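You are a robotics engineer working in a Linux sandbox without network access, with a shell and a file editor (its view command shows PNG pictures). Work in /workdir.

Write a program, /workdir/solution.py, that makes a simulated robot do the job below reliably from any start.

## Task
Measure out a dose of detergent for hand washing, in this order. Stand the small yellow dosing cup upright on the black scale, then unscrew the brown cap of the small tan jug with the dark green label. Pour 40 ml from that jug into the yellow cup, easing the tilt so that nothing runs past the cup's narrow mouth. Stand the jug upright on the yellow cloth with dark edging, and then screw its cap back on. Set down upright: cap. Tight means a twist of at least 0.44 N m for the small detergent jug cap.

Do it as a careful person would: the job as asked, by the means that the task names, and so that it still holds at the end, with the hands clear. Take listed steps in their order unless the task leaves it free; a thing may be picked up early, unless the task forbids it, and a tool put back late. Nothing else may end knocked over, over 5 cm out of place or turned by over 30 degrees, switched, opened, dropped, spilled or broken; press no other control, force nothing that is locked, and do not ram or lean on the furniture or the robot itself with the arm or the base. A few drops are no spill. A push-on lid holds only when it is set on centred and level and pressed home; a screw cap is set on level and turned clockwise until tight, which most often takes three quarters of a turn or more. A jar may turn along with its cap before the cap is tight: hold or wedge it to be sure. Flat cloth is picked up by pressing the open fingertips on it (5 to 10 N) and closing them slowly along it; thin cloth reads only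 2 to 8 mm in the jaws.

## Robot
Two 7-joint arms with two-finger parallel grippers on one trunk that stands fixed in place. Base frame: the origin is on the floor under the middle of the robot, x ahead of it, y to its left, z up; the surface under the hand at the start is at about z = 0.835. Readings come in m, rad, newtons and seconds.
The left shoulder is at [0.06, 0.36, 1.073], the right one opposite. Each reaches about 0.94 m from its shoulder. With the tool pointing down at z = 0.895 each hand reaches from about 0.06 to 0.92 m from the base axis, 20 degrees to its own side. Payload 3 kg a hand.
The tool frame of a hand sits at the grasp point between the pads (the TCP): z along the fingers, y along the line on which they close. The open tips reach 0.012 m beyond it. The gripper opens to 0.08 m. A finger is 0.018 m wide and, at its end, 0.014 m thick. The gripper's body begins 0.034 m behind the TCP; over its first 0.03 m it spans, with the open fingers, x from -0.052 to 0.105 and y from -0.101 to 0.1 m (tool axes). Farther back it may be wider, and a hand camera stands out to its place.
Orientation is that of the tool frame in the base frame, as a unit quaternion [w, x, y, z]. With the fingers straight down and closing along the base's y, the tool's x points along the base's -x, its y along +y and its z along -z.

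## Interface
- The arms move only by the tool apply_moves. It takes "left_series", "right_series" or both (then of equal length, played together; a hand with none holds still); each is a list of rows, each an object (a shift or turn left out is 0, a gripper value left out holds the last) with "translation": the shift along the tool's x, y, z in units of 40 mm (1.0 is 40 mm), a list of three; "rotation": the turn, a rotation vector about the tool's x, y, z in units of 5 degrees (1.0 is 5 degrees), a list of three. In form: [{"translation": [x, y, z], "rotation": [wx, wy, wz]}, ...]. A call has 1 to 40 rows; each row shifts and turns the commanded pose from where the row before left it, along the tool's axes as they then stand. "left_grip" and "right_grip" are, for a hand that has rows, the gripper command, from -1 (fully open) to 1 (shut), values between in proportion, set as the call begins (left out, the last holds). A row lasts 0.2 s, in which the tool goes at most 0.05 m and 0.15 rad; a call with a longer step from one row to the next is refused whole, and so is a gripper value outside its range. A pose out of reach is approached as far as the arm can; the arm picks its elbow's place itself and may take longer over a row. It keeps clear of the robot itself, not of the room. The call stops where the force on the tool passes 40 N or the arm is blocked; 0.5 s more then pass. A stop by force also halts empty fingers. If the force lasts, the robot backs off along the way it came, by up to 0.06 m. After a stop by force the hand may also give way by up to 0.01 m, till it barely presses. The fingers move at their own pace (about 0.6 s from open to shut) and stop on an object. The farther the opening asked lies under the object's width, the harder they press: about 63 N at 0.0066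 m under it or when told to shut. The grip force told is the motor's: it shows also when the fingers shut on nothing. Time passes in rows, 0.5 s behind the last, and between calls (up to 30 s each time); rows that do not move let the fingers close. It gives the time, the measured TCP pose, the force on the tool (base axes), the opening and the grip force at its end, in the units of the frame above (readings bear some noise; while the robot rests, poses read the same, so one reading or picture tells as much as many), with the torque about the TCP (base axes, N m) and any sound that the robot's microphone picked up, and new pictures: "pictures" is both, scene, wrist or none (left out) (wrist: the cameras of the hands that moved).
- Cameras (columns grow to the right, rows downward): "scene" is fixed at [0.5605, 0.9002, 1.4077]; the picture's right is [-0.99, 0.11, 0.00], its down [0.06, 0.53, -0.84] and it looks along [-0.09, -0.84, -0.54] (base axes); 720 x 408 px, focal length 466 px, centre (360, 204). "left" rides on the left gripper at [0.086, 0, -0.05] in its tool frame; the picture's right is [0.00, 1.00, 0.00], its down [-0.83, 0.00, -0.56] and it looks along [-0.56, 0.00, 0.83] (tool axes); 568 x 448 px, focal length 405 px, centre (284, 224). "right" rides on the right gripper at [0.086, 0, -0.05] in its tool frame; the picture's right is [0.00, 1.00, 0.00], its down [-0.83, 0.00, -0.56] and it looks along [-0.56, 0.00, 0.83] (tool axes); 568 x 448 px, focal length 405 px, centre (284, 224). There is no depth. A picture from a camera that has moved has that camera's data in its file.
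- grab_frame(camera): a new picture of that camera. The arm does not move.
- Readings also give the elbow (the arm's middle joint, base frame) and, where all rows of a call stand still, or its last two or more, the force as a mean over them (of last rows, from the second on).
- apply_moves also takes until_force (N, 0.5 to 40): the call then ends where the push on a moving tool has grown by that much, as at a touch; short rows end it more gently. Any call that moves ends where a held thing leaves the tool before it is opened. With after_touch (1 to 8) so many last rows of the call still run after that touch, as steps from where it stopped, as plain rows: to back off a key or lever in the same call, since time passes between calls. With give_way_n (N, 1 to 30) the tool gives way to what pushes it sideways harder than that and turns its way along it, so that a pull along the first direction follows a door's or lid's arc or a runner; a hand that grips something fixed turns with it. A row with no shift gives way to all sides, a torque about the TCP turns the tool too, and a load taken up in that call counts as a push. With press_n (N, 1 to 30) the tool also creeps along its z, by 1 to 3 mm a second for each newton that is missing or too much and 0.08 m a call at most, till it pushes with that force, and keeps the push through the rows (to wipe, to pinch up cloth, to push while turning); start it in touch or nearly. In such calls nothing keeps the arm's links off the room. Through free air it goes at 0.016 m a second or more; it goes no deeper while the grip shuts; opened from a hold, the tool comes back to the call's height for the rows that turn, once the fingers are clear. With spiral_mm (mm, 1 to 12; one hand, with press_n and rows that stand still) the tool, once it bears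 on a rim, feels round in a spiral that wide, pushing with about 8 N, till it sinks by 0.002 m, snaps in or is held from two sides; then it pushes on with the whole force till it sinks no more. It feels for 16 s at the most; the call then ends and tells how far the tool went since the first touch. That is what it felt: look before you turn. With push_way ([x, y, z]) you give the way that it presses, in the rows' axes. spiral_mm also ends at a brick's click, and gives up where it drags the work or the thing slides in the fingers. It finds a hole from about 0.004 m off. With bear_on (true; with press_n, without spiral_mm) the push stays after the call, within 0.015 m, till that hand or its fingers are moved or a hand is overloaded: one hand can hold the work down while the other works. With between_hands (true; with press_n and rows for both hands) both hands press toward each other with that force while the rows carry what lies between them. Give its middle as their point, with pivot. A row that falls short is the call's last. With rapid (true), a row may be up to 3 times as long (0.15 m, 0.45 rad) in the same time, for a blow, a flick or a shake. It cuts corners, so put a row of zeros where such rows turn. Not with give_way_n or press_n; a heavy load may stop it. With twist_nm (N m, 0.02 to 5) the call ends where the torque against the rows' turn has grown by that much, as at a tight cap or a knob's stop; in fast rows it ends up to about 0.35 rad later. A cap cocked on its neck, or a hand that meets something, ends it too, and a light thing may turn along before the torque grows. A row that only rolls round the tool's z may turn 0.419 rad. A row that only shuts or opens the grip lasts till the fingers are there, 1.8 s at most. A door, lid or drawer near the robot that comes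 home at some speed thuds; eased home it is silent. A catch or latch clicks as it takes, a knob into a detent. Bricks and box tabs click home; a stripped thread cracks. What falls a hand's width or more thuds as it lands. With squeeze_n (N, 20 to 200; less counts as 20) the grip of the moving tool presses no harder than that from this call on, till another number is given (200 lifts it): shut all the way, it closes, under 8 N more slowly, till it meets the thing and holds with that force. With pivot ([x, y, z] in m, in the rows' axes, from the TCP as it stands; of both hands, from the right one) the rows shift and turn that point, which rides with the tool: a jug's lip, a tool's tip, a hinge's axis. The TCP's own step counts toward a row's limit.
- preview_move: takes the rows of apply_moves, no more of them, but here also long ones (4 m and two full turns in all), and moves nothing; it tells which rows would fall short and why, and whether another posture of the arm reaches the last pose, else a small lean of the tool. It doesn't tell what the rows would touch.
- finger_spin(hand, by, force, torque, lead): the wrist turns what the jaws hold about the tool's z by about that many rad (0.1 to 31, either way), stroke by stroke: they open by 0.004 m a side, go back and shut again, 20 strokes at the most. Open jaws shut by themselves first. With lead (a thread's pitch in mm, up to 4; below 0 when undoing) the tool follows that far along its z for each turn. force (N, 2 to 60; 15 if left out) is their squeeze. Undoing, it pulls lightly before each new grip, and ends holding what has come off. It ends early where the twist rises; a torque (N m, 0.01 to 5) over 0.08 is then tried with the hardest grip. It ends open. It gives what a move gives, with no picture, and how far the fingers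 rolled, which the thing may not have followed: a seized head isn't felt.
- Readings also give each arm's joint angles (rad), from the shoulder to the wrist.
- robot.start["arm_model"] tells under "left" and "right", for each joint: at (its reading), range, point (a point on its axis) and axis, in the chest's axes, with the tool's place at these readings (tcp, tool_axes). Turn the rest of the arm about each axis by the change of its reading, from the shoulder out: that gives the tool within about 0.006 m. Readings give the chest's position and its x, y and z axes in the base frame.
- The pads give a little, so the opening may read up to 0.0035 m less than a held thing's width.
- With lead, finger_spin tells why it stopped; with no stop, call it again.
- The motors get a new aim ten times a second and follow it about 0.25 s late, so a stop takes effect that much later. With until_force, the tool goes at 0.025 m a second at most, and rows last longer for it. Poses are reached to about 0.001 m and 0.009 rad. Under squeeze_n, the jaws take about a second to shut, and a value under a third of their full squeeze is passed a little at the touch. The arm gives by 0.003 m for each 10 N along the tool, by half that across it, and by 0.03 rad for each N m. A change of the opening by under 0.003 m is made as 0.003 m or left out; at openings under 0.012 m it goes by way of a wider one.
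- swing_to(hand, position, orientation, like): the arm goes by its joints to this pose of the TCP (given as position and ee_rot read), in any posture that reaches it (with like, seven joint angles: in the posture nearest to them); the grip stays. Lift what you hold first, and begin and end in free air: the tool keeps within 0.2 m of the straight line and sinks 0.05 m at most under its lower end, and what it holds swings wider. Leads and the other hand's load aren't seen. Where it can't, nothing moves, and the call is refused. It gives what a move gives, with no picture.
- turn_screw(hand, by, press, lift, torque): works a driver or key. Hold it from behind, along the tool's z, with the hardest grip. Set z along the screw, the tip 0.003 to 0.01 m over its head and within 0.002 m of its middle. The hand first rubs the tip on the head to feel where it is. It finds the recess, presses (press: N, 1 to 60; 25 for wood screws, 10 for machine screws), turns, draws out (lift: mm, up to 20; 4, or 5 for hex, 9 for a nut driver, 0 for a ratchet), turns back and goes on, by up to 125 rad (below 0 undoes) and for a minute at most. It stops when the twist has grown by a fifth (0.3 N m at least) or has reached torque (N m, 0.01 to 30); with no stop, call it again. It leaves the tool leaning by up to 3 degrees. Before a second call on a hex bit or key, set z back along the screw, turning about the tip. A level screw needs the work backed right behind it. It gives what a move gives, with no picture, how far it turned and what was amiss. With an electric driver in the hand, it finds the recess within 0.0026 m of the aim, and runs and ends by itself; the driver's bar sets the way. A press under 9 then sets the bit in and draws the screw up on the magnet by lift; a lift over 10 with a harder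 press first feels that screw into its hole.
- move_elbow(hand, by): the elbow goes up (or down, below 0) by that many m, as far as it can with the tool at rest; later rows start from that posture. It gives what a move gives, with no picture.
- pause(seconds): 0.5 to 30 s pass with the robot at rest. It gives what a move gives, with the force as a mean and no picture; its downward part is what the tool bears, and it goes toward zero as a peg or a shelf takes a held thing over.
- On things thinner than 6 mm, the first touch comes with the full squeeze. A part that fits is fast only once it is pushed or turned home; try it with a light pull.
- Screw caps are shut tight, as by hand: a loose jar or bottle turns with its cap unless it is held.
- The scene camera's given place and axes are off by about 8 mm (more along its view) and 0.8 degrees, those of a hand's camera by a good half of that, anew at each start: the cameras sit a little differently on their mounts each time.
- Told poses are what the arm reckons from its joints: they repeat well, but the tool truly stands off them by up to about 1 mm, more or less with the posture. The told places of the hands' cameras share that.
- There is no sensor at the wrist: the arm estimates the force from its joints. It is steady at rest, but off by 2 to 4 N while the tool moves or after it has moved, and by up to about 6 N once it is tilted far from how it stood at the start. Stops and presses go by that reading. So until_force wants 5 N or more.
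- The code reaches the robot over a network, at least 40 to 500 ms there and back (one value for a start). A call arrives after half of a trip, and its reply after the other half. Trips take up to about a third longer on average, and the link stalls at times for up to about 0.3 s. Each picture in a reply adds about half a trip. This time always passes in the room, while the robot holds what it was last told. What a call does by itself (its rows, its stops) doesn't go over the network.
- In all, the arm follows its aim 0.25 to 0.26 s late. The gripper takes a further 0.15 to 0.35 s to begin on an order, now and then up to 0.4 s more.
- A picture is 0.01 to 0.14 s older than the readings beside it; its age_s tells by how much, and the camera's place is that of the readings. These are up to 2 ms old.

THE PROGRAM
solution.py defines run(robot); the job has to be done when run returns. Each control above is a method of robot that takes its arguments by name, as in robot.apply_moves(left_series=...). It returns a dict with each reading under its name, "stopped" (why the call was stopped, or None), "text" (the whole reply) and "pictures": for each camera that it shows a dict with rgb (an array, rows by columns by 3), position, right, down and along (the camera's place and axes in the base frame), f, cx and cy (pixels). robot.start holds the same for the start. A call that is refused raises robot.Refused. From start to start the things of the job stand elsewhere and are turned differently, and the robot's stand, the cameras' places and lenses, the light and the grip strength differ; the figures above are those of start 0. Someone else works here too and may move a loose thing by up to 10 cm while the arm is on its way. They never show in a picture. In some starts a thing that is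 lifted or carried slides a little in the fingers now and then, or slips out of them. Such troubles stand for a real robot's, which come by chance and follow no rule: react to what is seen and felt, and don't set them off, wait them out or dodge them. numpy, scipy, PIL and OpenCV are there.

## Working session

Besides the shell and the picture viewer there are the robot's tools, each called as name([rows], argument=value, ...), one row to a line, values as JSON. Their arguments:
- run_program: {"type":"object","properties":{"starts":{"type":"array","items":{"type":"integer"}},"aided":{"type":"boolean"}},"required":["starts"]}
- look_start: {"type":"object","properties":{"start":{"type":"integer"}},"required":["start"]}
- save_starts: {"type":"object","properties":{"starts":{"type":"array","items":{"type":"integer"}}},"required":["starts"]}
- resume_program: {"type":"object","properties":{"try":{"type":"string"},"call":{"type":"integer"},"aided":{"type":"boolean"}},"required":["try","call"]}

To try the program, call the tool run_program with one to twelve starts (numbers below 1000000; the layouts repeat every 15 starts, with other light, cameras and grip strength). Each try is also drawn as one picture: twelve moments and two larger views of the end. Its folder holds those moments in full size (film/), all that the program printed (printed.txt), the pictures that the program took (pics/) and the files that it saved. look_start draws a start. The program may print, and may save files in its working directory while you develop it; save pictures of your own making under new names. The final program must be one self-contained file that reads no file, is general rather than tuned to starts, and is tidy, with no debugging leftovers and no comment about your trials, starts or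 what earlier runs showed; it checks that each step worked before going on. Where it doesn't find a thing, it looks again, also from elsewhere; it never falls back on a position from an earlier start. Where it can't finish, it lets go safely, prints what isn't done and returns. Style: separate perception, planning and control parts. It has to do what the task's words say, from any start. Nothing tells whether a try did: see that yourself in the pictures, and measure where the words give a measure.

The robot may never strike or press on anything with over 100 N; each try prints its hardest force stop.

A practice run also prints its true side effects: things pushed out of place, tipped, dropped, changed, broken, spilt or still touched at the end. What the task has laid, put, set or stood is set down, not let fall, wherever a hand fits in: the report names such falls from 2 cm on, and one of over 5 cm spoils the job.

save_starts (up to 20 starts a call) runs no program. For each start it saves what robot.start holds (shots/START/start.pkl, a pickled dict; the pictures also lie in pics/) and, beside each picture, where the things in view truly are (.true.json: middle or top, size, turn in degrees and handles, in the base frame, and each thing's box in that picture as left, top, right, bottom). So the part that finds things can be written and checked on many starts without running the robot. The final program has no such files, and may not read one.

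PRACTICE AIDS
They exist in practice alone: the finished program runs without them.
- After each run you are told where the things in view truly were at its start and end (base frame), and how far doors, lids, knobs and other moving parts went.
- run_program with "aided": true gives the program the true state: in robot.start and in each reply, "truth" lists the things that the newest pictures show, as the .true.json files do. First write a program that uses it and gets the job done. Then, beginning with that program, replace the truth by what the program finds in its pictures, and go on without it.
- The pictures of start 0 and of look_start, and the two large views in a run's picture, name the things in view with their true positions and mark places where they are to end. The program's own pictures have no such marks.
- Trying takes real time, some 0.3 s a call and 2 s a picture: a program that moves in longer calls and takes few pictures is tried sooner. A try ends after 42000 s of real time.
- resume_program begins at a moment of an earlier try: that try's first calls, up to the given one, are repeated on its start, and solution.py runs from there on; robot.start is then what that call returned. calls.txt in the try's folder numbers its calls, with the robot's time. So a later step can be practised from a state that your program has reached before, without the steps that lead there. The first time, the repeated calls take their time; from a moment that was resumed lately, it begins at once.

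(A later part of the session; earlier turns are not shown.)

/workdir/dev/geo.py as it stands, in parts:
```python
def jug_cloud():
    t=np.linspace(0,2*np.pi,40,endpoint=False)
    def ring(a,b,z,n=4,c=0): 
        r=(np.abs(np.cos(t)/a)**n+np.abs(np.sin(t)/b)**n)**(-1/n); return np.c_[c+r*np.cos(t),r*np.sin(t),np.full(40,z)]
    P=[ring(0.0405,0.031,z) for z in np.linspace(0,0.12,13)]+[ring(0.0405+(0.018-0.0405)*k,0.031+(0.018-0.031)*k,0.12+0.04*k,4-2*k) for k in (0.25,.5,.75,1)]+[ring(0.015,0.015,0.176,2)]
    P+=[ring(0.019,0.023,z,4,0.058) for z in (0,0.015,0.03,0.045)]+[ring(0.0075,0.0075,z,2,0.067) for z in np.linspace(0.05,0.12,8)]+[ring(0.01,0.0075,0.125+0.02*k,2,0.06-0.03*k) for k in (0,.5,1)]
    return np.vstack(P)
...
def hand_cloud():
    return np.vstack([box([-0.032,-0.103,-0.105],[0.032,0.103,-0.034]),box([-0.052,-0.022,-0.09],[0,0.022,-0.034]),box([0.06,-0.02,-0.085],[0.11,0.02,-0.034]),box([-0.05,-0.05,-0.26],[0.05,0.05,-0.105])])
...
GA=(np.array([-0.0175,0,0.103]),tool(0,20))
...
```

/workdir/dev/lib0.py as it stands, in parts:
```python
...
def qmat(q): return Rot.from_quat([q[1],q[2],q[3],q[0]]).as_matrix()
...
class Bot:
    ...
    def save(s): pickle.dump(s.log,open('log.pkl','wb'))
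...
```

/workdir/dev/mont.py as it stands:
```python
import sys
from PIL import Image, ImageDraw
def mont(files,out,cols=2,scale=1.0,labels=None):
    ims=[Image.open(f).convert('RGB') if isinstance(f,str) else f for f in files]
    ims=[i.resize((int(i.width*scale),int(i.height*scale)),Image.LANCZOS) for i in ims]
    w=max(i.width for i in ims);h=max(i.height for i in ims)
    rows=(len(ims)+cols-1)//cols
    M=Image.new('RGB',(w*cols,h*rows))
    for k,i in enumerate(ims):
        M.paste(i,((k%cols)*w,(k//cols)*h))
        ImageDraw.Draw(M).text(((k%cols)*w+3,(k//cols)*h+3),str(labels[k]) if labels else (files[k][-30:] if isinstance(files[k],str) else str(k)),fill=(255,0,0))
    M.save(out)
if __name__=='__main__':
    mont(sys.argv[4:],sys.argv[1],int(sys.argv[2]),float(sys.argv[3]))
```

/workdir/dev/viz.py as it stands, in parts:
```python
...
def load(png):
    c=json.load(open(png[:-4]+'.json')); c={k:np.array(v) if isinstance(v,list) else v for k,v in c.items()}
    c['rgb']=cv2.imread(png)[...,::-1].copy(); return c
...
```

resume_program(try="006_start5", call=49, aided=true)

```text
start 5: the program ran to its end; ended at 139 s after 11 calls; force stops 0; side effects: small detergent tipped; spilled 50 ml or g; small detergent is still touched; something was spilt; picture: runs/010_start5/film.png
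truly, at the start (base frame, m): dosing cap middle [0.595, 0.305, 0.864], turned 22.0 degrees; powder scale pan top [0.548, 0.45, 0.853], turned -90.0 degrees; small detergent jug middle [0.487, 0.184, 0.923], turned -172.0 degrees; microfibre cloth middle [0.551, 0.03, 0.844], its own corners [[0.499, -0.021, 0.838], [0.665, 0.006, 0.841], [0.605, 0.101, 0.839], [0.441, 0.08, 0.838]], 45% lying open; small detergent jug cap middle [0.505, 0.186, 1.019], turned -172.0 degrees; spray can cap middle [0.522, -0.142, 0.968], turned 70.0 degrees; face mist nozzle middle [0.522, -0.142, 0.964], slid to -0.0 (shut 0.0, open 0.004); powder scale tare button middle [0.444, 0.395, 0.854], slid to -0.0 (shut 0.0, open 0.002); spray can middle [0.522, -0.142, 0.895], turned 70.0 degrees; powder scale middle [0.53, 0.45, 0.844], turned -90.0 degrees; hand wash bottle pump middle [0.79, 0.485, 0.996], slid to -0.0 (shut 0.0, open 0.013); spray bottle trigger middle [0.833, 0.136, 1.06], turned to -0.0 degrees (shut 0.0, open 20.0); wax tin middle [0.72, 0.41, 0.848], turned -90.0 degrees; sponge middle [0.69, 0.25, 0.851]; wax tin middle [0.732, 0.345, 0.848], turned -90.0 degrees
truly, at the end (base frame, m): dosing cap middle [0.548, 0.451, 0.882], turned 22.0 degrees; powder scale pan top [0.548, 0.45, 0.853], turned -90.0 degrees; small detergent jug middle [0.471, 0.537, 0.919], turned -133.0 degrees; microfibre cloth middle [0.551, 0.03, 0.844], its own corners [[0.499, -0.021, 0.838], [0.665, 0.006, 0.841], [0.605, 0.101, 0.839], [0.441, 0.08, 0.838]], 45% lying open; powder scale middle [0.53, 0.45, 0.844], turned -90.0 degrees; powder scale tare button middle [0.444, 0.395, 0.854], slid to -0.0 (shut 0.0, open 0.002); penlight battery middle [0.718, 0.587, 0.842], turned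 9.0 degrees; penlight battery middle [0.71, 0.62, 0.842], turned 4.0 degrees; penlight battery middle [0.718, 0.653, 0.842], turned -1.0 degrees; penlight battery middle [0.71, 0.684, 0.842], turned -6.0 degrees; wax tin middle [0.72, 0.41, 0.848], turned -90.0 degrees; hand wash bottle pump middle [0.79, 0.485, 0.996], slid to -0.0 (shut 0.0, open 0.013); dental retainer middle [0.708, 0.753, 0.84], turned -70.0 degrees; hand wash bottle middle [0.8, 0.485, 0.902], turned -90.0 degrees; wax tin middle [0.732, 0.345, 0.848], turned -90.0 degrees; electric toothbrush power button middle [0.763, 0.74, 0.935], slid to -0.0 (shut 0.0, open 0.002)
truly, parts that move: face mist nozzle slides from 0 (shut) to 4 (open) mm: -0 at the start, -0 to -0 on the way, -0 at the end; powder scale tare button slides from 0 (shut) to 2 (open) mm: -0 at the start, -0 to -0 on the way, -0 at the end; hand wash bottle pump slides from 0 (shut) to 13 (open) mm: -0 at the start, -0 to -0 on the way, -0 at the end; spray bottle trigger turns from 0 (shut) to 20 (open) degrees: -0 at the start, -0 to -0 on the way, -0 at the end; electric toothbrush head turns from -40 (shut) to 40 (open) degrees: -40 at the start, -40 to -40 on the way, -40 at the end; electric toothbrush power button slides from 0 (shut) to 2 (open) mm: -0 at the start, -0 to -0 on the way, -0 at the end
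 left t 123.2 err [0.2 0.3 0.4] [-0.08  0.09 -0.2 ] F [-0.5, 0.2, -5.2] q [0.251, 0.71, -0.766, 1.665, 0.236, 1.881, -1.901] {}
 left t 124.2 err [-0.5  0.4 -0.8] [ 0.18  0.14 -0.06] F [-1.2, 0.6, -5.4] q [0.222, 0.7, -0.712, 1.663, 0.192, 1.874, -1.836] {}
 left t 131.0 err [ 0.2  0.3 -0.3] [0.07 0.07 0.18] F [-0.8, 0.5, -5.7] q [0.176, 0.646, -0.693, 1.684, 0.239, 1.869, -1.932] {}
```

```bash
cd /workdir; F=($(ls runs/010_start5/pics/*right.png)); python3 dev/mont.py view/a.png 2 1 ${F[@]: -4:1} ${F[@]: -1:1}
```

```text
(no output)
```

View /workdir/view/a.png

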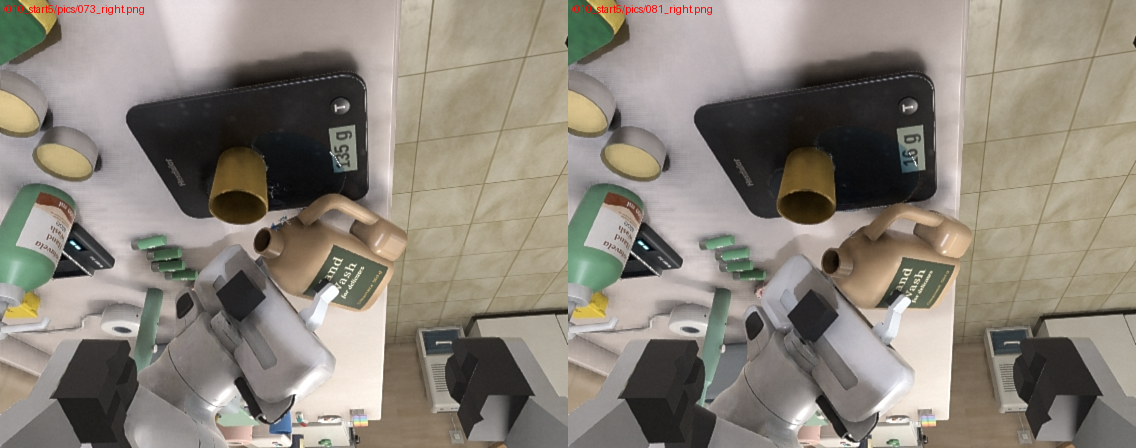

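```bash
cd /workdir/dev; python3 - <<'E'
from viz import *
from lib0 import *
exec(open('geo.py').read())
L=pickle.load(open('../runs/010_start5/log.pkl','rb'))
e=L[0];c=e['pictures']['right']
im=cv2.resize(c['rgb'][100:300,190:430],None,fx=4,fy=4,interpolation=cv2.INTER_CUBIC)
im=(255*(im/255.)**0.7).astype(np.uint8)
save('../view/a.png',im[::-1,::-1])
p=np.array(e['state']['left_position']);R=qmat(e['state']['left_ee_rot'])
RJ=R@GA[1].T;o=p-RJ@GA[0];P=o+jug_cloud()@RJ.T;k=P[:,2].argmin();print(P[k],jug_cloud()[k])
H=p+hand_cloud()@R.T;print(H[H[:,2].argmin()])
d=np.linalg.norm(P[:,:2]-[0.548,0.451],axis=1);print(P[d<0.034][:,2].min())
E
```

```text
[0.39510728 0.58628821 0.84988263] [0.07286183 0.02045555 0.        ]
[0.59100355 0.54746823 0.8663614 ]
0.9172845487981484
```

View /workdir/view/a.png

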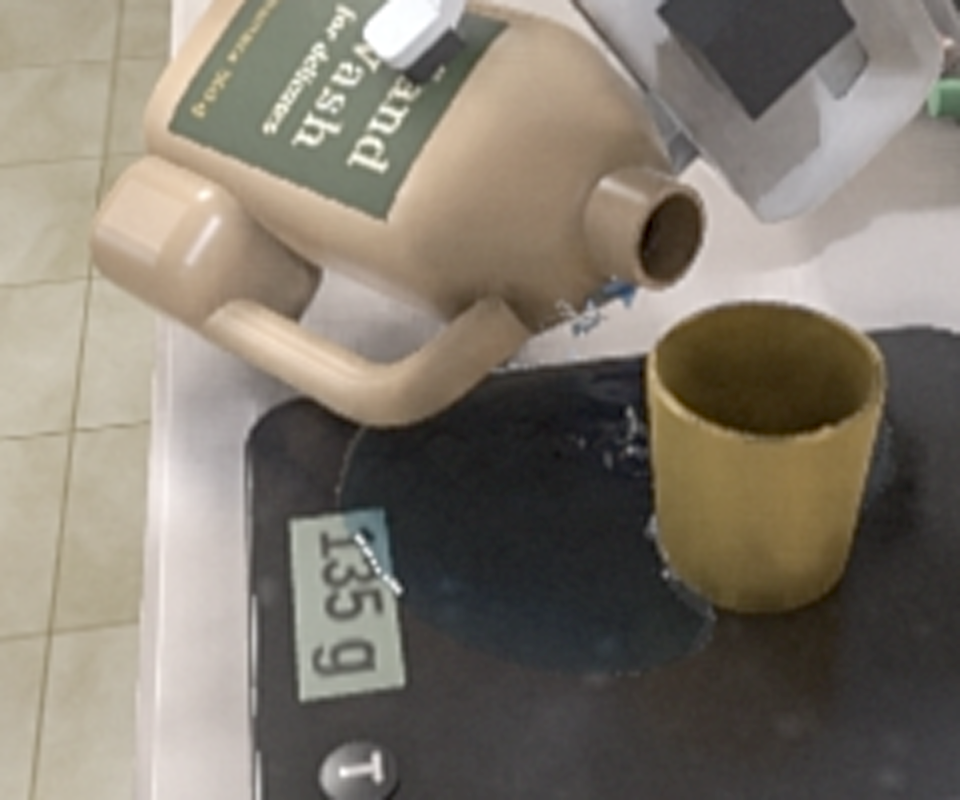

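```bash
cd /workdir; ls; ls dev runs view | head -120; cat dev/lib0.py dev/geo.py
```

```text
dev
pics
runs
shots
solution.py
start0
view
dev:
e1.py
e2.py
e3.py
e4.py
e5.py
e6.py
e7.py
geo.py
k1.py
k2.py
kin.py
lib0.py
mont.py
tab.py
viz.py

runs:
002_start7
003_start2
004_start5
005_start5
006_start5
007_start5
008_start5
009_start5
010_start5

view:
a.png
b.png
c.png
import numpy as np, pickle, json
from scipy.spatial.transform import Rotation as Rot
def unit(v):
    v=np.asarray(v,float); return v/np.linalg.norm(v)
def qmat(q): return Rot.from_quat([q[1],q[2],q[3],q[0]]).as_matrix()
def matq(R):
    q=Rot.from_matrix(R).as_quat(); return [float(q[3]),float(q[0]),float(q[1]),float(q[2])]
def rotv(v): return Rot.from_rotvec(v).as_matrix()
def rz(d): return rotv([0,0,np.radians(d)])
def ry(d): return rotv([0,np.radians(d),0])
def rx(d): return rotv([np.radians(d),0,0])
DOWN=np.diag([-1.,1,-1])
def tool(az,dip=90): return rz(az)@ry(dip-90)@DOWN
class Bot:
    def __init__(s,robot):
        s.r=robot; s.last=dict(robot.start); s.log=[]; s.n=0
    def pose(s,h): return np.array(s.last[h+'_position']),qmat(s.last[h+'_ee_rot'])
    def take(s,r,tag=''):
        s.last.update({k:v for k,v in r.items() if k!='pictures'})
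        pics=r.get('pictures') or {}
        if pics:
            s.log.append(dict(tag=tag,state={k:v for k,v in s.last.items()},pictures=pics))
        return r
    def rows(s,h,p,R,v=0.035,w=0.11,start=None):
        p0,R0=start or s.pose(h)
        rv=Rot.from_matrix(R0.T@R).as_rotvec()
        n=max(1,int(np.ceil(max(np.linalg.norm(p-p0)/v,np.linalg.norm(rv)/w))))
        out=[];Rk=R0
        for k in range(n):
            out.append(dict(translation=(Rk.T@(p-p0)/n/0.04).tolist(),rotation=(np.degrees(rv)/n/5).tolist()))
            Rk=Rk@rotv(rv/n)
        return out
    def go(s,h,p,R,v=0.035,w=0.11,tag='',**kw):
        p=np.asarray(p,float)
        rows=s.rows(h,p,R,v,w)
        while rows:
            a,rows=rows[:40],rows[40:]
            k=dict(kw)
            if rows: k.pop('pictures',None)
            r=s.take(s.r.apply_moves(**{h+'_series':a},**k),tag)
            if r['stopped']: print('STOP',r['stopped']); break
        q,Q=s.pose(h)
        print(tag,h,'t',r['t'],'err',np.round((q-p)*1000,1),np.round(np.degrees(Rot.from_matrix(Q@R.T).as_rotvec()),2),'F',r[h+'_contact_force'],'T',r[h+'_torque'],'gap',r[h+'_finger_gap'],'q',r[h+'_joint angles'])
        return r
    def grip(s,h,g,n=1,**kw):
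        r=s.take(s.r.apply_moves(**{h+'_series':[{}]*n,h+'_grip':g},**kw),'grip')
        print('grip',h,g,r['t'],r[h+'_finger_gap'],r[h+'_gripper_force'],r[h+'_contact_force'],r['stopped'])
        return r
    def look(s,h,target,az,dip,dist,tag=''):
        R=tool(az,dip)
        along=R@np.array([-0.5624,0,0.8269])
        cam=np.asarray(target)-along*dist
        return s.go(h,cam-R@np.array([0.086,0,-0.05]),R,pictures='wrist',tag=tag)
    def truth(s,name):
        for t in s.last['truth']['things'] if isinstance(s.last['truth'],dict) else s.last['truth']:
            if t['name']==name: return t
    def save(s): pickle.dump(s.log,open('log.pkl','wb'))
    def path(s,h,poses,tag='',start=None,quiet=False,**kw):
        rows=[];cur=start or s.pose(h)
        for p,R in poses:
            rows+=s.rows(h,p,R,start=cur);cur=(p,R)
        while rows:
            a,rows=rows[:40],rows[40:]
            k=dict(kw)
            if rows: k.pop('pictures',None)
            r=s.take(s.r.apply_moves(**{h+'_series':a},**k),tag)
            if r['stopped']: print('STOP',r['stopped']); break
        q,Q=s.pose(h)
        if not quiet: print(tag,h,'t',r['t'],'err',np.round((q-p)*1000,1),np.round(np.degrees(Rot.from_matrix(Q@R.T).as_rotvec()),2),'F',r[h+'_contact_force'],'q',r[h+'_joint angles'],{k:v for k,v in r.items() if 'sound' in k or 'hear' in k})
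        return r
    def grab(s,h,tag=''): return s.take(s.r.grab_frame(camera=h),tag)
ZT=0.835
def wrap(a): return (a+180)%360-180
def show(b,*names):
    for n in names:
        t=b.truth(n)
        print('   truth',n,t and {k:v for k,v in t.items() if k not in('name','box','size','handles')})
def unwind(b,h,q7=0.5):
    p,R=b.pose(h); d=q7-b.last[h+'_joint angles'][6]
    b.path(h,[(p,R@rotv([0,0,d*k/4])) for k in (1,2,3,4)],tag='unwind')
def jug_cloud():
    t=np.linspace(0,2*np.pi,40,endpoint=False)
    def ring(a,b,z,n=4,c=0): 
        r=(np.abs(np.cos(t)/a)**n+np.abs(np.sin(t)/b)**n)**(-1/n); return np.c_[c+r*np.cos(t),r*np.sin(t),np.full(40,z)]
    P=[ring(0.0405,0.031,z) for z in np.linspace(0,0.12,13)]+[ring(0.0405+(0.018-0.0405)*k,0.031+(0.018-0.031)*k,0.12+0.04*k,4-2*k) for k in (0.25,.5,.75,1)]+[ring(0.015,0.015,0.176,2)]
    P+=[ring(0.019,0.023,z,4,0.058) for z in (0,0.015,0.03,0.045)]+[ring(0.0075,0.0075,z,2,0.067) for z in np.linspace(0.05,0.12,8)]+[ring(0.01,0.0075,0.125+0.02*k,2,0.06-0.03*k) for k in (0,.5,1)]
    return np.vstack(P)
def box(lo,hi,s=0.012):
    return np.stack(np.meshgrid(*[np.linspace(a,b,max(2,int((b-a)/s)+1)) for a,b in zip(lo,hi)]),-1).reshape(-1,3)
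def hand_cloud():
    return np.vstack([box([-0.032,-0.103,-0.105],[0.032,0.103,-0.034]),box([-0.052,-0.022,-0.09],[0,0.022,-0.034]),box([0.06,-0.02,-0.085],[0.11,0.02,-0.034]),box([-0.05,-0.05,-0.26],[0.05,0.05,-0.105])])
def lip_pose(psi,rel,th,cup,sc,grip,margin=0.008,back=0.008):
    d=rz(psi+rel)@[1,0,0]; RJ=rotv(np.cross([0,0,1],d)*np.radians(th))@rz(psi)
    lip=np.r_[0.013*np.cos(np.radians(rel)),0.013*np.sin(np.radians(rel)),0.176]
    P=(np.vstack([jug_cloud(),grip[0]+hand_cloud()@grip[1].T])-lip)@RJ.T
    xy=np.asarray(cup)[:2]-back*d[:2]; Q=P[:,:2]+xy
    fl=np.full(len(P),0.835); fl[(np.abs(Q[:,0]-sc[0])<0.11+margin)&(np.abs(Q[:,1]-sc[1])<0.085+margin)]=0.853
    fl[np.linalg.norm(Q-np.asarray(cup)[:2],axis=1)<0.028+margin]=0.91
    z=(fl+margin-P[:,2]).max()
    o=np.r_[xy,z]-RJ@lip
    return z,(o+RJ@grip[0],RJ@grip[1])
GA=(np.array([-0.0175,0,0.103]),tool(0,20))
GB=(np.array([0.064,0,0.105]),tool(180,30))
```

```bash
cd /workdir; cat dev/viz.py dev/kin.py dev/tab.py dev/mont.py; for i in 1 2 3 4 5 6 7; do echo "--- e$i"; cat dev/e$i.py; done
```

```text
import numpy as np, cv2, pickle, json
def load(png):
    c=json.load(open(png[:-4]+'.json')); c={k:np.array(v) if isinstance(v,list) else v for k,v in c.items()}
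    c['rgb']=cv2.imread(png)[...,::-1].copy(); return c
def proj(c,P):
    d=np.asarray(P)-c['position']; z=d@c['along']
    return np.stack([c['cx']+c['f']*(d@c['right'])/z-0.5,c['cy']+c['f']*(d@c['down'])/z-0.5],-1)
def ortho(c,o,u,v,ur,vr,s=3000,grid=0.01):
    a=np.arange(ur[0],ur[1],1/s);b=np.arange(vr[1],vr[0],-1/s)
    P=np.asarray(o)+a[None,:,None]*np.asarray(u)+b[:,None,None]*np.asarray(v)
    m=proj(c,P).astype(np.float32)
    im=cv2.remap(c['rgb'],m[...,0],m[...,1],cv2.INTER_CUBIC)
    if grid:
        ov=im.copy()
        for k in range(int(np.ceil(ur[0]/grid)),int(ur[1]/grid)+1):
            x=int(round((k*grid-ur[0])*s)); cv2.line(ov,(x,0),(x,im.shape[0]),(0,255,255) if k%5 else (255,0,0),1); cv2.putText(im,str(int(round(k*grid*100))),(x+1,10),0,0.35,(255,0,0))
        for k in range(int(np.ceil(vr[0]/grid)),int(vr[1]/grid)+1):
            y=int(round((vr[1]-k*grid)*s)); cv2.line(ov,(0,y),(im.shape[1],y),(0,255,255) if k%5 else (255,0,0),1); cv2.putText(im,str(int(round(k*grid*100))),(0,y-1),0,0.35,(255,0,0))
        im=cv2.addWeighted(im,0.75,ov,0.25,0)
    return im
def save(n,im): cv2.imwrite(n,np.ascontiguousarray(im[...,::-1]))
import pickle,numpy as np
from lib0 import *
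st=pickle.load(open('/workdir/shots/0/start.pkl','rb'))
CH=np.array([0,0,1.073])
def rod(a,t):
    K=np.array([[0,-a[2],a[1]],[a[2],0,-a[0]],[-a[1],a[0],0]]); return np.eye(3)+np.sin(t)*K+(1-np.cos(t))*K@K
class Arm:
    def __init__(s,h):
        m=st['arm_model'][h]; s.at=np.array(m['at']); s.rg=np.array(m['range']); s.pt=np.array(m['point'])+CH; s.ax=np.array([unit(a) for a in m['axis']]); s.tcp=np.array(m['tcp'])+CH
        s.R=Rot.from_matrix(np.array(m['tool_axes']).T).as_matrix()
    def fk(s,q):
        R=np.eye(3);t=np.zeros(3);P=[];A=[]
        for i in range(7):
            P.append(R@s.pt[i]+t);A.append(R@s.ax[i])
            r=rod(s.ax[i],q[i]-s.at[i]); t=t+R@(s.pt[i]-r@s.pt[i]); R=R@r
        return R@s.tcp+t,R@s.R,np.array(P),np.array(A)
    def ik(s,p,R,q,it=60,pref=None,k=0.0):
        q=q.copy()
        for i in range(it):
            x,X,P,A=s.fk(q)
            e=np.r_[p-x,0.3*Rot.from_matrix(R@X.T).as_rotvec()]
            J=np.vstack([np.cross(A,x-P).T,0.3*A.T])
            Ji=J.T@np.linalg.inv(J@J.T+1e-4*np.eye(6))
            dq=Ji@e
            if pref is not None and i<it-4: dq+=k*(np.eye(7)-Ji@J)@(pref-q)
            elif np.linalg.norm(e)<1e-4: break
            q=np.clip(q+dq*min(1,0.3/np.abs(dq).max()),s.rg[:,0],s.rg[:,1])
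        return q,np.linalg.norm(e)
    def margin(s,q): return min((q-s.rg[:,0]).min(),(s.rg[:,1]-q).min())
    def family(s,p,R,n=60,seed=0):
        rng=np.random.default_rng(seed);out=[]
        for i in range(n):
            q0=rng.uniform(s.rg[:,0],s.rg[:,1]);q0[0]*=0.5;q0[2]*=0.5
            q,e=s.ik(p,R,q0)
            if e<1e-3: out.append(q)
        return out
import json,glob,pickle,numpy as np,sys
def truth(s):
    T={}
    for c in ['scene','left','right']:
        for t in json.load(open(f'shots/{s}/pics/000_{c}.true.json'))['things']:
            T.setdefault(t['name'],t)
    return T
if __name__=='__main__':
  for s in range(20):
    T=truth(s); st=pickle.load(open(f'shots/{s}/start.pkl','rb'))
    def g(n):
        t=T.get(n)
        if not t: return '-'
        return f"{t.get('centre',t.get('top'))} {t.get('yaw')}"
    print(s,'cup',g('dosing cap'),'jug',g('small detergent jug'),'cap',g('small detergent jug cap'),'scale',g('powder scale'),'cloth',g('microfibre cloth'))
  for s in range(20):
    T=truth(s); st=pickle.load(open(f'shots/{s}/start.pkl','rb'))
    p=st['pictures']['scene']
    print(s,st['left_position'],st['left_ee_rot'],st['right_position'],st['right_ee_rot'],p['position'],p['f'],st['pictures']['left']['f'],st['pictures']['right']['f'],st['chest position'])
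  names={}
  for s in range(20):
    for n,t in truth(s).items(): names.setdefault(n,[]).append((s,t))
  for n,l in names.items(): print(n,len(l),l[0][0],{k:v for k,v in l[0][1].items() if k in('centre','size','yaw','foot_top_z','top')})
import sys
from PIL import Image, ImageDraw
def mont(files,out,cols=2,scale=1.0,labels=None):
    ims=[Image.open(f).convert('RGB') if isinstance(f,str) else f for f in files]
    ims=[i.resize((int(i.width*scale),int(i.height*scale)),Image.LANCZOS) for i in ims]
    w=max(i.width for i in ims);h=max(i.height for i in ims)
    rows=(len(ims)+cols-1)//cols
    M=Image.new('RGB',(w*cols,h*rows))
    for k,i in enumerate(ims):
        M.paste(i,((k%cols)*w,(k//cols)*h))
        ImageDraw.Draw(M).text(((k%cols)*w+3,(k//cols)*h+3),str(labels[k]) if labels else (files[k][-30:] if isinstance(files[k],str) else str(k)),fill=(255,0,0))
    M.save(out)
if __name__=='__main__':
    mont(sys.argv[4:],sys.argv[1],int(sys.argv[2]),float(sys.argv[3]))
--- e1
def run(robot):
    b=Bot(robot)
    print(type(robot.start['truth']), [m for m in dir(robot) if not m.startswith('_')])
    jug=np.array(b.truth('small detergent jug')['centre']); cup=np.array(b.truth('dosing cap')['centre'])
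    sc=np.array(b.truth('powder scale')['centre'])
    try:
        r=robot.grab_frame(camera='left'); print(r.keys(), r['text'])
        r=b.look('left',sc,0,115,0.30,'scale'); print(r['text'])
        r=robot.preview_move(left_series=[dict(translation=[-20,0,0])]); print(r)
        b.look('left',cup,0,115,0.22,'cup')
        b.go('left',[0.45,0.45,1.15],tool(0))
        b.go('left',[0.45,0.45,1.1],tool(-82,80))
        b.look('left',jug+[0,0,0.02],-82,60,0.30,'jugside')
        b.go('left',[0.45,0.5,1.2],tool(0))
        b.look('right',jug+[0,0,0.08],9,124,0.26,'jugtop')
        b.go('right',[0.45,0.0,1.15],tool(0))
        b.look('right',jug+[0,0,0.02],60,80,0.30,'jugside2')
        b.look('right',jug+[0,0,0.02],99,60,0.30,'jugside3')
        b.go('right',[0.45,0.0,1.15],tool(0))
        b.look('right',np.array(b.truth('microfibre cloth')['centre']),0,110,0.3,'cloth')
    finally: b.save()
--- e2
ZT=0.835
def wrap(a): return (a+180)%360-180
def show(b,*names):
    for n in names:
        t=b.truth(n)
        print('   truth',n,t and {k:v for k,v in t.items() if k not in('name','box','size','handles')})
def run(robot):
    b=Bot(robot)
    try:
        cap=np.array(b.truth('small detergent jug cap')['centre']); yaw=b.truth('small detergent jug')['yaw']; cup=np.array(b.truth('dosing cap')['centre'])
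        sc=np.array(b.truth('powder scale')['centre']); pan=sc+[0.018,0,0]
        b.go('right',[0.42,-0.15,1.25],tool(0))
        az=-70
        b.go('left',[cup[0],cup[1],1.1],tool(az))
        for i in range(2):
            r=b.take(robot.apply_moves(left_series=[{}])); print(r['left_position'],r['left_ee_rot'],r['left_joint angles'])
        for i in range(6):
            r=b.take(robot.apply_moves(left_series=[dict(rotation=[0,0.02,0],translation=[0.005,0,0])])); print(r['t'],r['left_position'],r['left_ee_rot'],r['left_joint angles'])
        b.go('left',[cup[0],cup[1],0.93],tool(az),pictures='wrist')
        b.go('left',[cup[0],cup[1],0.875],tool(az),v=0.015)
        b.grip('left',1,squeeze_n=20,pictures='wrist')
        b.go('left',[cup[0],cup[1],0.92],tool(az),v=0.015)
        b.go('left',[pan[0],pan[1],0.92],tool(az),v=0.025)
        b.go('left',[pan[0],pan[1],0.888],tool(az),v=0.003,until_force=5,pictures='wrist')
        b.grip('left',-1)
        b.go('left',[pan[0],pan[1],1.1],tool(az),pictures='wrist'); show(b,'dosing cap')
        psi=-85; d=wrap(psi-yaw); az=-45-d/2
        U=sc[:2]+[-0.05,-0.25]
        b.go('left',[cap[0],cap[1],1.1],tool(az),pictures='wrist')
        b.go('left',[cap[0],cap[1],ZT+0.195],tool(az),v=0.015)
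        b.grip('left',1,squeeze_n=200,pictures='wrist')
        r=b.take(robot.pause(seconds=1)); print(r['left_contact_force'])
        b.go('left',[cap[0],cap[1],ZT+0.23],tool(az),v=0.01)
        r=b.take(robot.pause(seconds=1)); print(r['left_contact_force'])
        b.go('left',[U[0],U[1],ZT+0.23],tool(az+d),v=0.015)
        b.go('left',[U[0],U[1],ZT+0.19],tool(az+d),v=0.004,until_force=7)
        b.grip('left',-1)
        b.go('left',[U[0],U[1],1.1],tool(az+d),pictures='wrist'); show(b,'small detergent jug','small detergent jug cap')
        u=rz(psi)@[1,0,0]; R=tool(psi,20); g=np.r_[U,ZT+0.103]-0.0175*u
        b.go('left',g-0.09*u+[0,0,0.17],tool(psi,65))
        b.go('left',g-0.07*R[:,2]+[0,0,0.01],R,v=0.02,pictures='both')
        b.go('left',g,R,v=0.01,pictures='both')
        b.grip('left',1,squeeze_n=200,pictures='wrist')
        azr=30
        b.go('right',[U[0],U[1],1.1],tool(azr),pictures='both'); show(b,'small detergent jug','small detergent jug cap')
        b.go('right',[U[0],U[1],ZT+0.195],tool(azr),v=0.015)
        r=b.grip('right',1,pictures='both'); print(r['text'][:2000] if 'truth' not in r['text'] else r['text'].split('truth')[0])
        r=b.take(robot.finger_spin(hand='right',by=-9,force=60,torque=1.5,lead=-3)); print(r['text'].split('truth')[0]); print(r.keys())
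        p,R=b.pose('right')
        b.go('right',p+[0,0,0.03],R,v=0.004,until_force=10,pictures='both'); show(b,'small detergent jug','small detergent jug cap')
    finally: b.save()
--- e3
def run(robot):
    b=Bot(robot)
    try:
        sc=np.array([0.53,0.45,0.844]);cup=np.array([0.548,0.451]);U=np.array([0.48,0.2])
        p,R=b.pose('right'); b.go('right',p+[0,0,0.04],R); b.go('right',[0.45,0.1,1.15],R); unwind(b,'right')
        b.go('right',[0.45,0.0,1.15],tool(20))
        p,R=b.pose('left'); b.go('left',p+[0,0,0.1],R,v=0.015); r=b.take(robot.pause(seconds=1)); print(r['left_contact_force'],r['left_torque'])
        psi,rel=-110,55
        f=lambda th:lip_pose(psi,rel,th,cup,sc,GA)[1]
        p,R=f(0); b.go('left',p,R,v=0.02)
        b.go('right',[U[0],U[1]-0.03,0.93],tool(20))
        b.go('right',[U[0],U[1]-0.03,0.86],tool(20),v=0.004,until_force=5)
        b.grip('right',-1)
        b.go('right',[U[0],U[1]-0.03,0.95],tool(20),pictures='wrist'); show(b,'small detergent jug cap')
        b.look('right',[0.50,0.45,0.93],80,70,0.36)
        b.path('left',[f(t) for t in np.arange(1,70.1,3)]); b.grab('right','35')
        prev=f(70)
        for th in np.arange(72,91,2):
            b.path('left',[f(th-1),f(th)],start=prev,tag=str(th)); prev=f(th); b.grab('right',str(th))
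        show(b,'small detergent jug','dosing cap')
        b.path('left',[f(t) for t in np.arange(87,0,-3)],start=prev); b.grab('right','end')
    finally: b.save()
--- e4
def run(robot):
    b=Bot(robot)
    try:
        sc=np.array([0.53,0.45,0.844]);cup=np.array([0.548,0.451])
        psi,rel=-110,55
        f=lambda th:lip_pose(psi,rel,th,cup,sc,GA,back=-0.015)[1]
        b.look('right',[0.51,0.45,0.91],50,62,0.27)
        b.path('left',[f(t) for t in np.arange(1,73.1,3)]); b.grab('right','73')
        prev=f(73)
        for th,n in [(75,2),(76,3),(77,4),(78,6),(75,3),(79,5),(80,4),(76,3)]:
            b.path('left',[f(th)],start=prev,tag=str(th)); prev=f(th)
            for i in range(n):
                b.grab('right',str(th)); b.take(robot.pause(seconds=1.0))
        show(b,'small detergent jug','dosing cap')
        b.path('left',[f(t) for t in np.arange(73,0,-3)],start=prev); b.grab('right','end')
    finally: b.save()
--- e5
def txt(r): print({k:v for k,v in r.items() if k not in('text','truth','pictures') and not k.startswith(('left_','chest','right_elb'))})
def run(robot):
    b=Bot(robot)
    try:
        sc=np.array([0.53,0.45,0.844]);cup=np.array([0.548,0.451]);U=np.array([0.48,0.2])
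        psi,rel=-110,55
        f=lambda th:lip_pose(psi,rel,th,cup,sc,GA,back=-0.015)[1]
        b.path('left',[f(t) for t in np.arange(73,0,-3)]); b.grab('right','end')
        b.go('right',[U[0],U[1]-0.031,1.0],tool(20))
        b.go('right',[U[0],U[1]-0.031,0.867],tool(20),v=0.02)
        b.grip('right',1)
        b.go('right',[U[0],U[1]-0.031,1.0],tool(20))
        b.go('right',[0.45,-0.1,1.2],tool(20))
        psi=-70; u=rz(psi)@[1,0,0]; N=np.array([0.551,0.035,0])-0.018*u
        R=tool(psi,20); g=N-0.0175*u+[0,0,ZT+0.103]
        b.go('left',g+[0,0.1,0.08],R,v=0.02)
        b.go('left',g+[0,0,0.035],R,v=0.02)
        r=b.take(robot.pause(seconds=1)); print(r['left_contact_force'])
        b.go('left',g+[0,0,-0.005],R,v=0.002,until_force=7,pictures='both'); show(b,'small detergent jug','microfibre cloth')
        b.grip('left',-1,n=5,pictures='both'); show(b,'small detergent jug')
        b.go('right',[N[0],N[1],1.13],tool(0),pictures='wrist'); show(b,'small detergent jug','small detergent jug cap')
        b.grip('left',1,pictures='both')
        b.go('right',[N[0],N[1],1.09],tool(0),pictures='wrist'); show(b,'small detergent jug','small detergent jug cap')
        b.go('right',[N[0],N[1],1.065],tool(0),pictures='wrist')
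        b.go('right',[N[0],N[1],1.025],tool(0),v=0.002,until_force=6,pictures='wrist'); show(b,'small detergent jug','small detergent jug cap')
        r=b.take(robot.apply_moves(right_series=[{}]*5,press_n=8,pictures='wrist')); txt(r); show(b,'small detergent jug','small detergent jug cap')
        r=b.take(robot.finger_spin(hand='right',by=12,force=60,torque=0.6,lead=3)); txt(r)
        b.grab('right'); show(b,'small detergent jug','small detergent jug cap')
    finally: b.save()
--- e6
def run(robot):
    b=Bot(robot)
    p,R=b.pose('right')
    b.go('right',p+[0,0,-0.009],R)
    b.grip('right',1,n=3)
    for d in [1]*12+[-1]*24+[-5]*4:
        r=b.take(robot.apply_moves(right_series=[dict(rotation=[0,0,d/5]),{},{}]))
        print(d,round(np.degrees(Rot.from_matrix(R.T@b.pose('right')[1]).as_rotvec()[2]),1),r['right_torque'][2],r['left_torque'][2],r['right_contact_force'],[k for k in r if 'sound' in k])
        if r['right_torque'][2]>1.0 and d>0: print('high')
    b.grab('right'); show(b,'small detergent jug','small detergent jug cap')
--- e7
def run(robot):
    b=Bot(robot)
    try:
        sc=np.array([0.53,0.45,0.844]);cup=np.array([0.548,0.451])
        psi,rel=-110,55
        def f(th):
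            p,R=lip_pose(psi,rel,th,cup,sc,GA,back=0.03)[1]; return p,R
        b.path('left',[f(t) for t in np.arange(1,79.1,3)])
        prev=f(79)
        b.path('left',[f(81),f(82)],start=prev); b.take(robot.pause(seconds=5)); b.grab('right','a')
        b.path('left',[f(79),f(76),f(73)],start=f(82))
        for i in range(3): b.take(robot.pause(seconds=2)); b.grab('right','b')
    finally: b.save()
```

```bash
cd /workdir; ls runs/003_start2/pics runs/004_start5/pics runs/008_start5/pics | head -150; python3 dev/mont.py view/a.png 3 1.0 $(ls runs/003_start2/pics/*.png | head -12)
```

```text
runs/003_start2/pics:
000_left.json
000_left.png
000_right.json
000_right.png
000_scene.json
000_scene.png
001_left.json
001_left.png
002_left.json
002_left.png
004_left.json
004_left.png
008_left.json
008_left.png
011_right.json
011_right.png
014_right.json
014_right.png
016_right.json
016_right.png
019_right.json
019_right.png

runs/004_start5/pics:
000_left.json
000_left.png
000_right.json
000_right.png
000_scene.json
000_scene.png
013_left.json
013_left.png
015_left.json
015_left.png
019_left.json
019_left.png
022_left.json
022_left.png
023_left.json
023_left.png
026_left.json
026_left.png
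035_left.json
035_left.png
038_left.json
038_left.png
038_scene.json
038_scene.png
039_left.json
039_left.png
039_scene.json
039_scene.png
040_left.json
040_left.png
041_right.json
041_right.png
041_scene.json
041_scene.png
043_right.json
043_right.png
043_scene.json
043_scene.png
046_right.json
046_right.png
046_scene.json
046_scene.png

runs/008_start5/pics:
149_right.json
149_right.png
159_left.json
159_left.png
159_scene.json
159_scene.png
160_left.json
160_left.png
160_scene.json
160_scene.png
161_right.json
161_right.png
162_left.json
162_left.png
162_scene.json
162_scene.png
163_right.json
163_right.png
164_right.json
164_right.png
165_right.json
165_right.png
166_right.json
166_right.png
169_right.json
169_right.png
```

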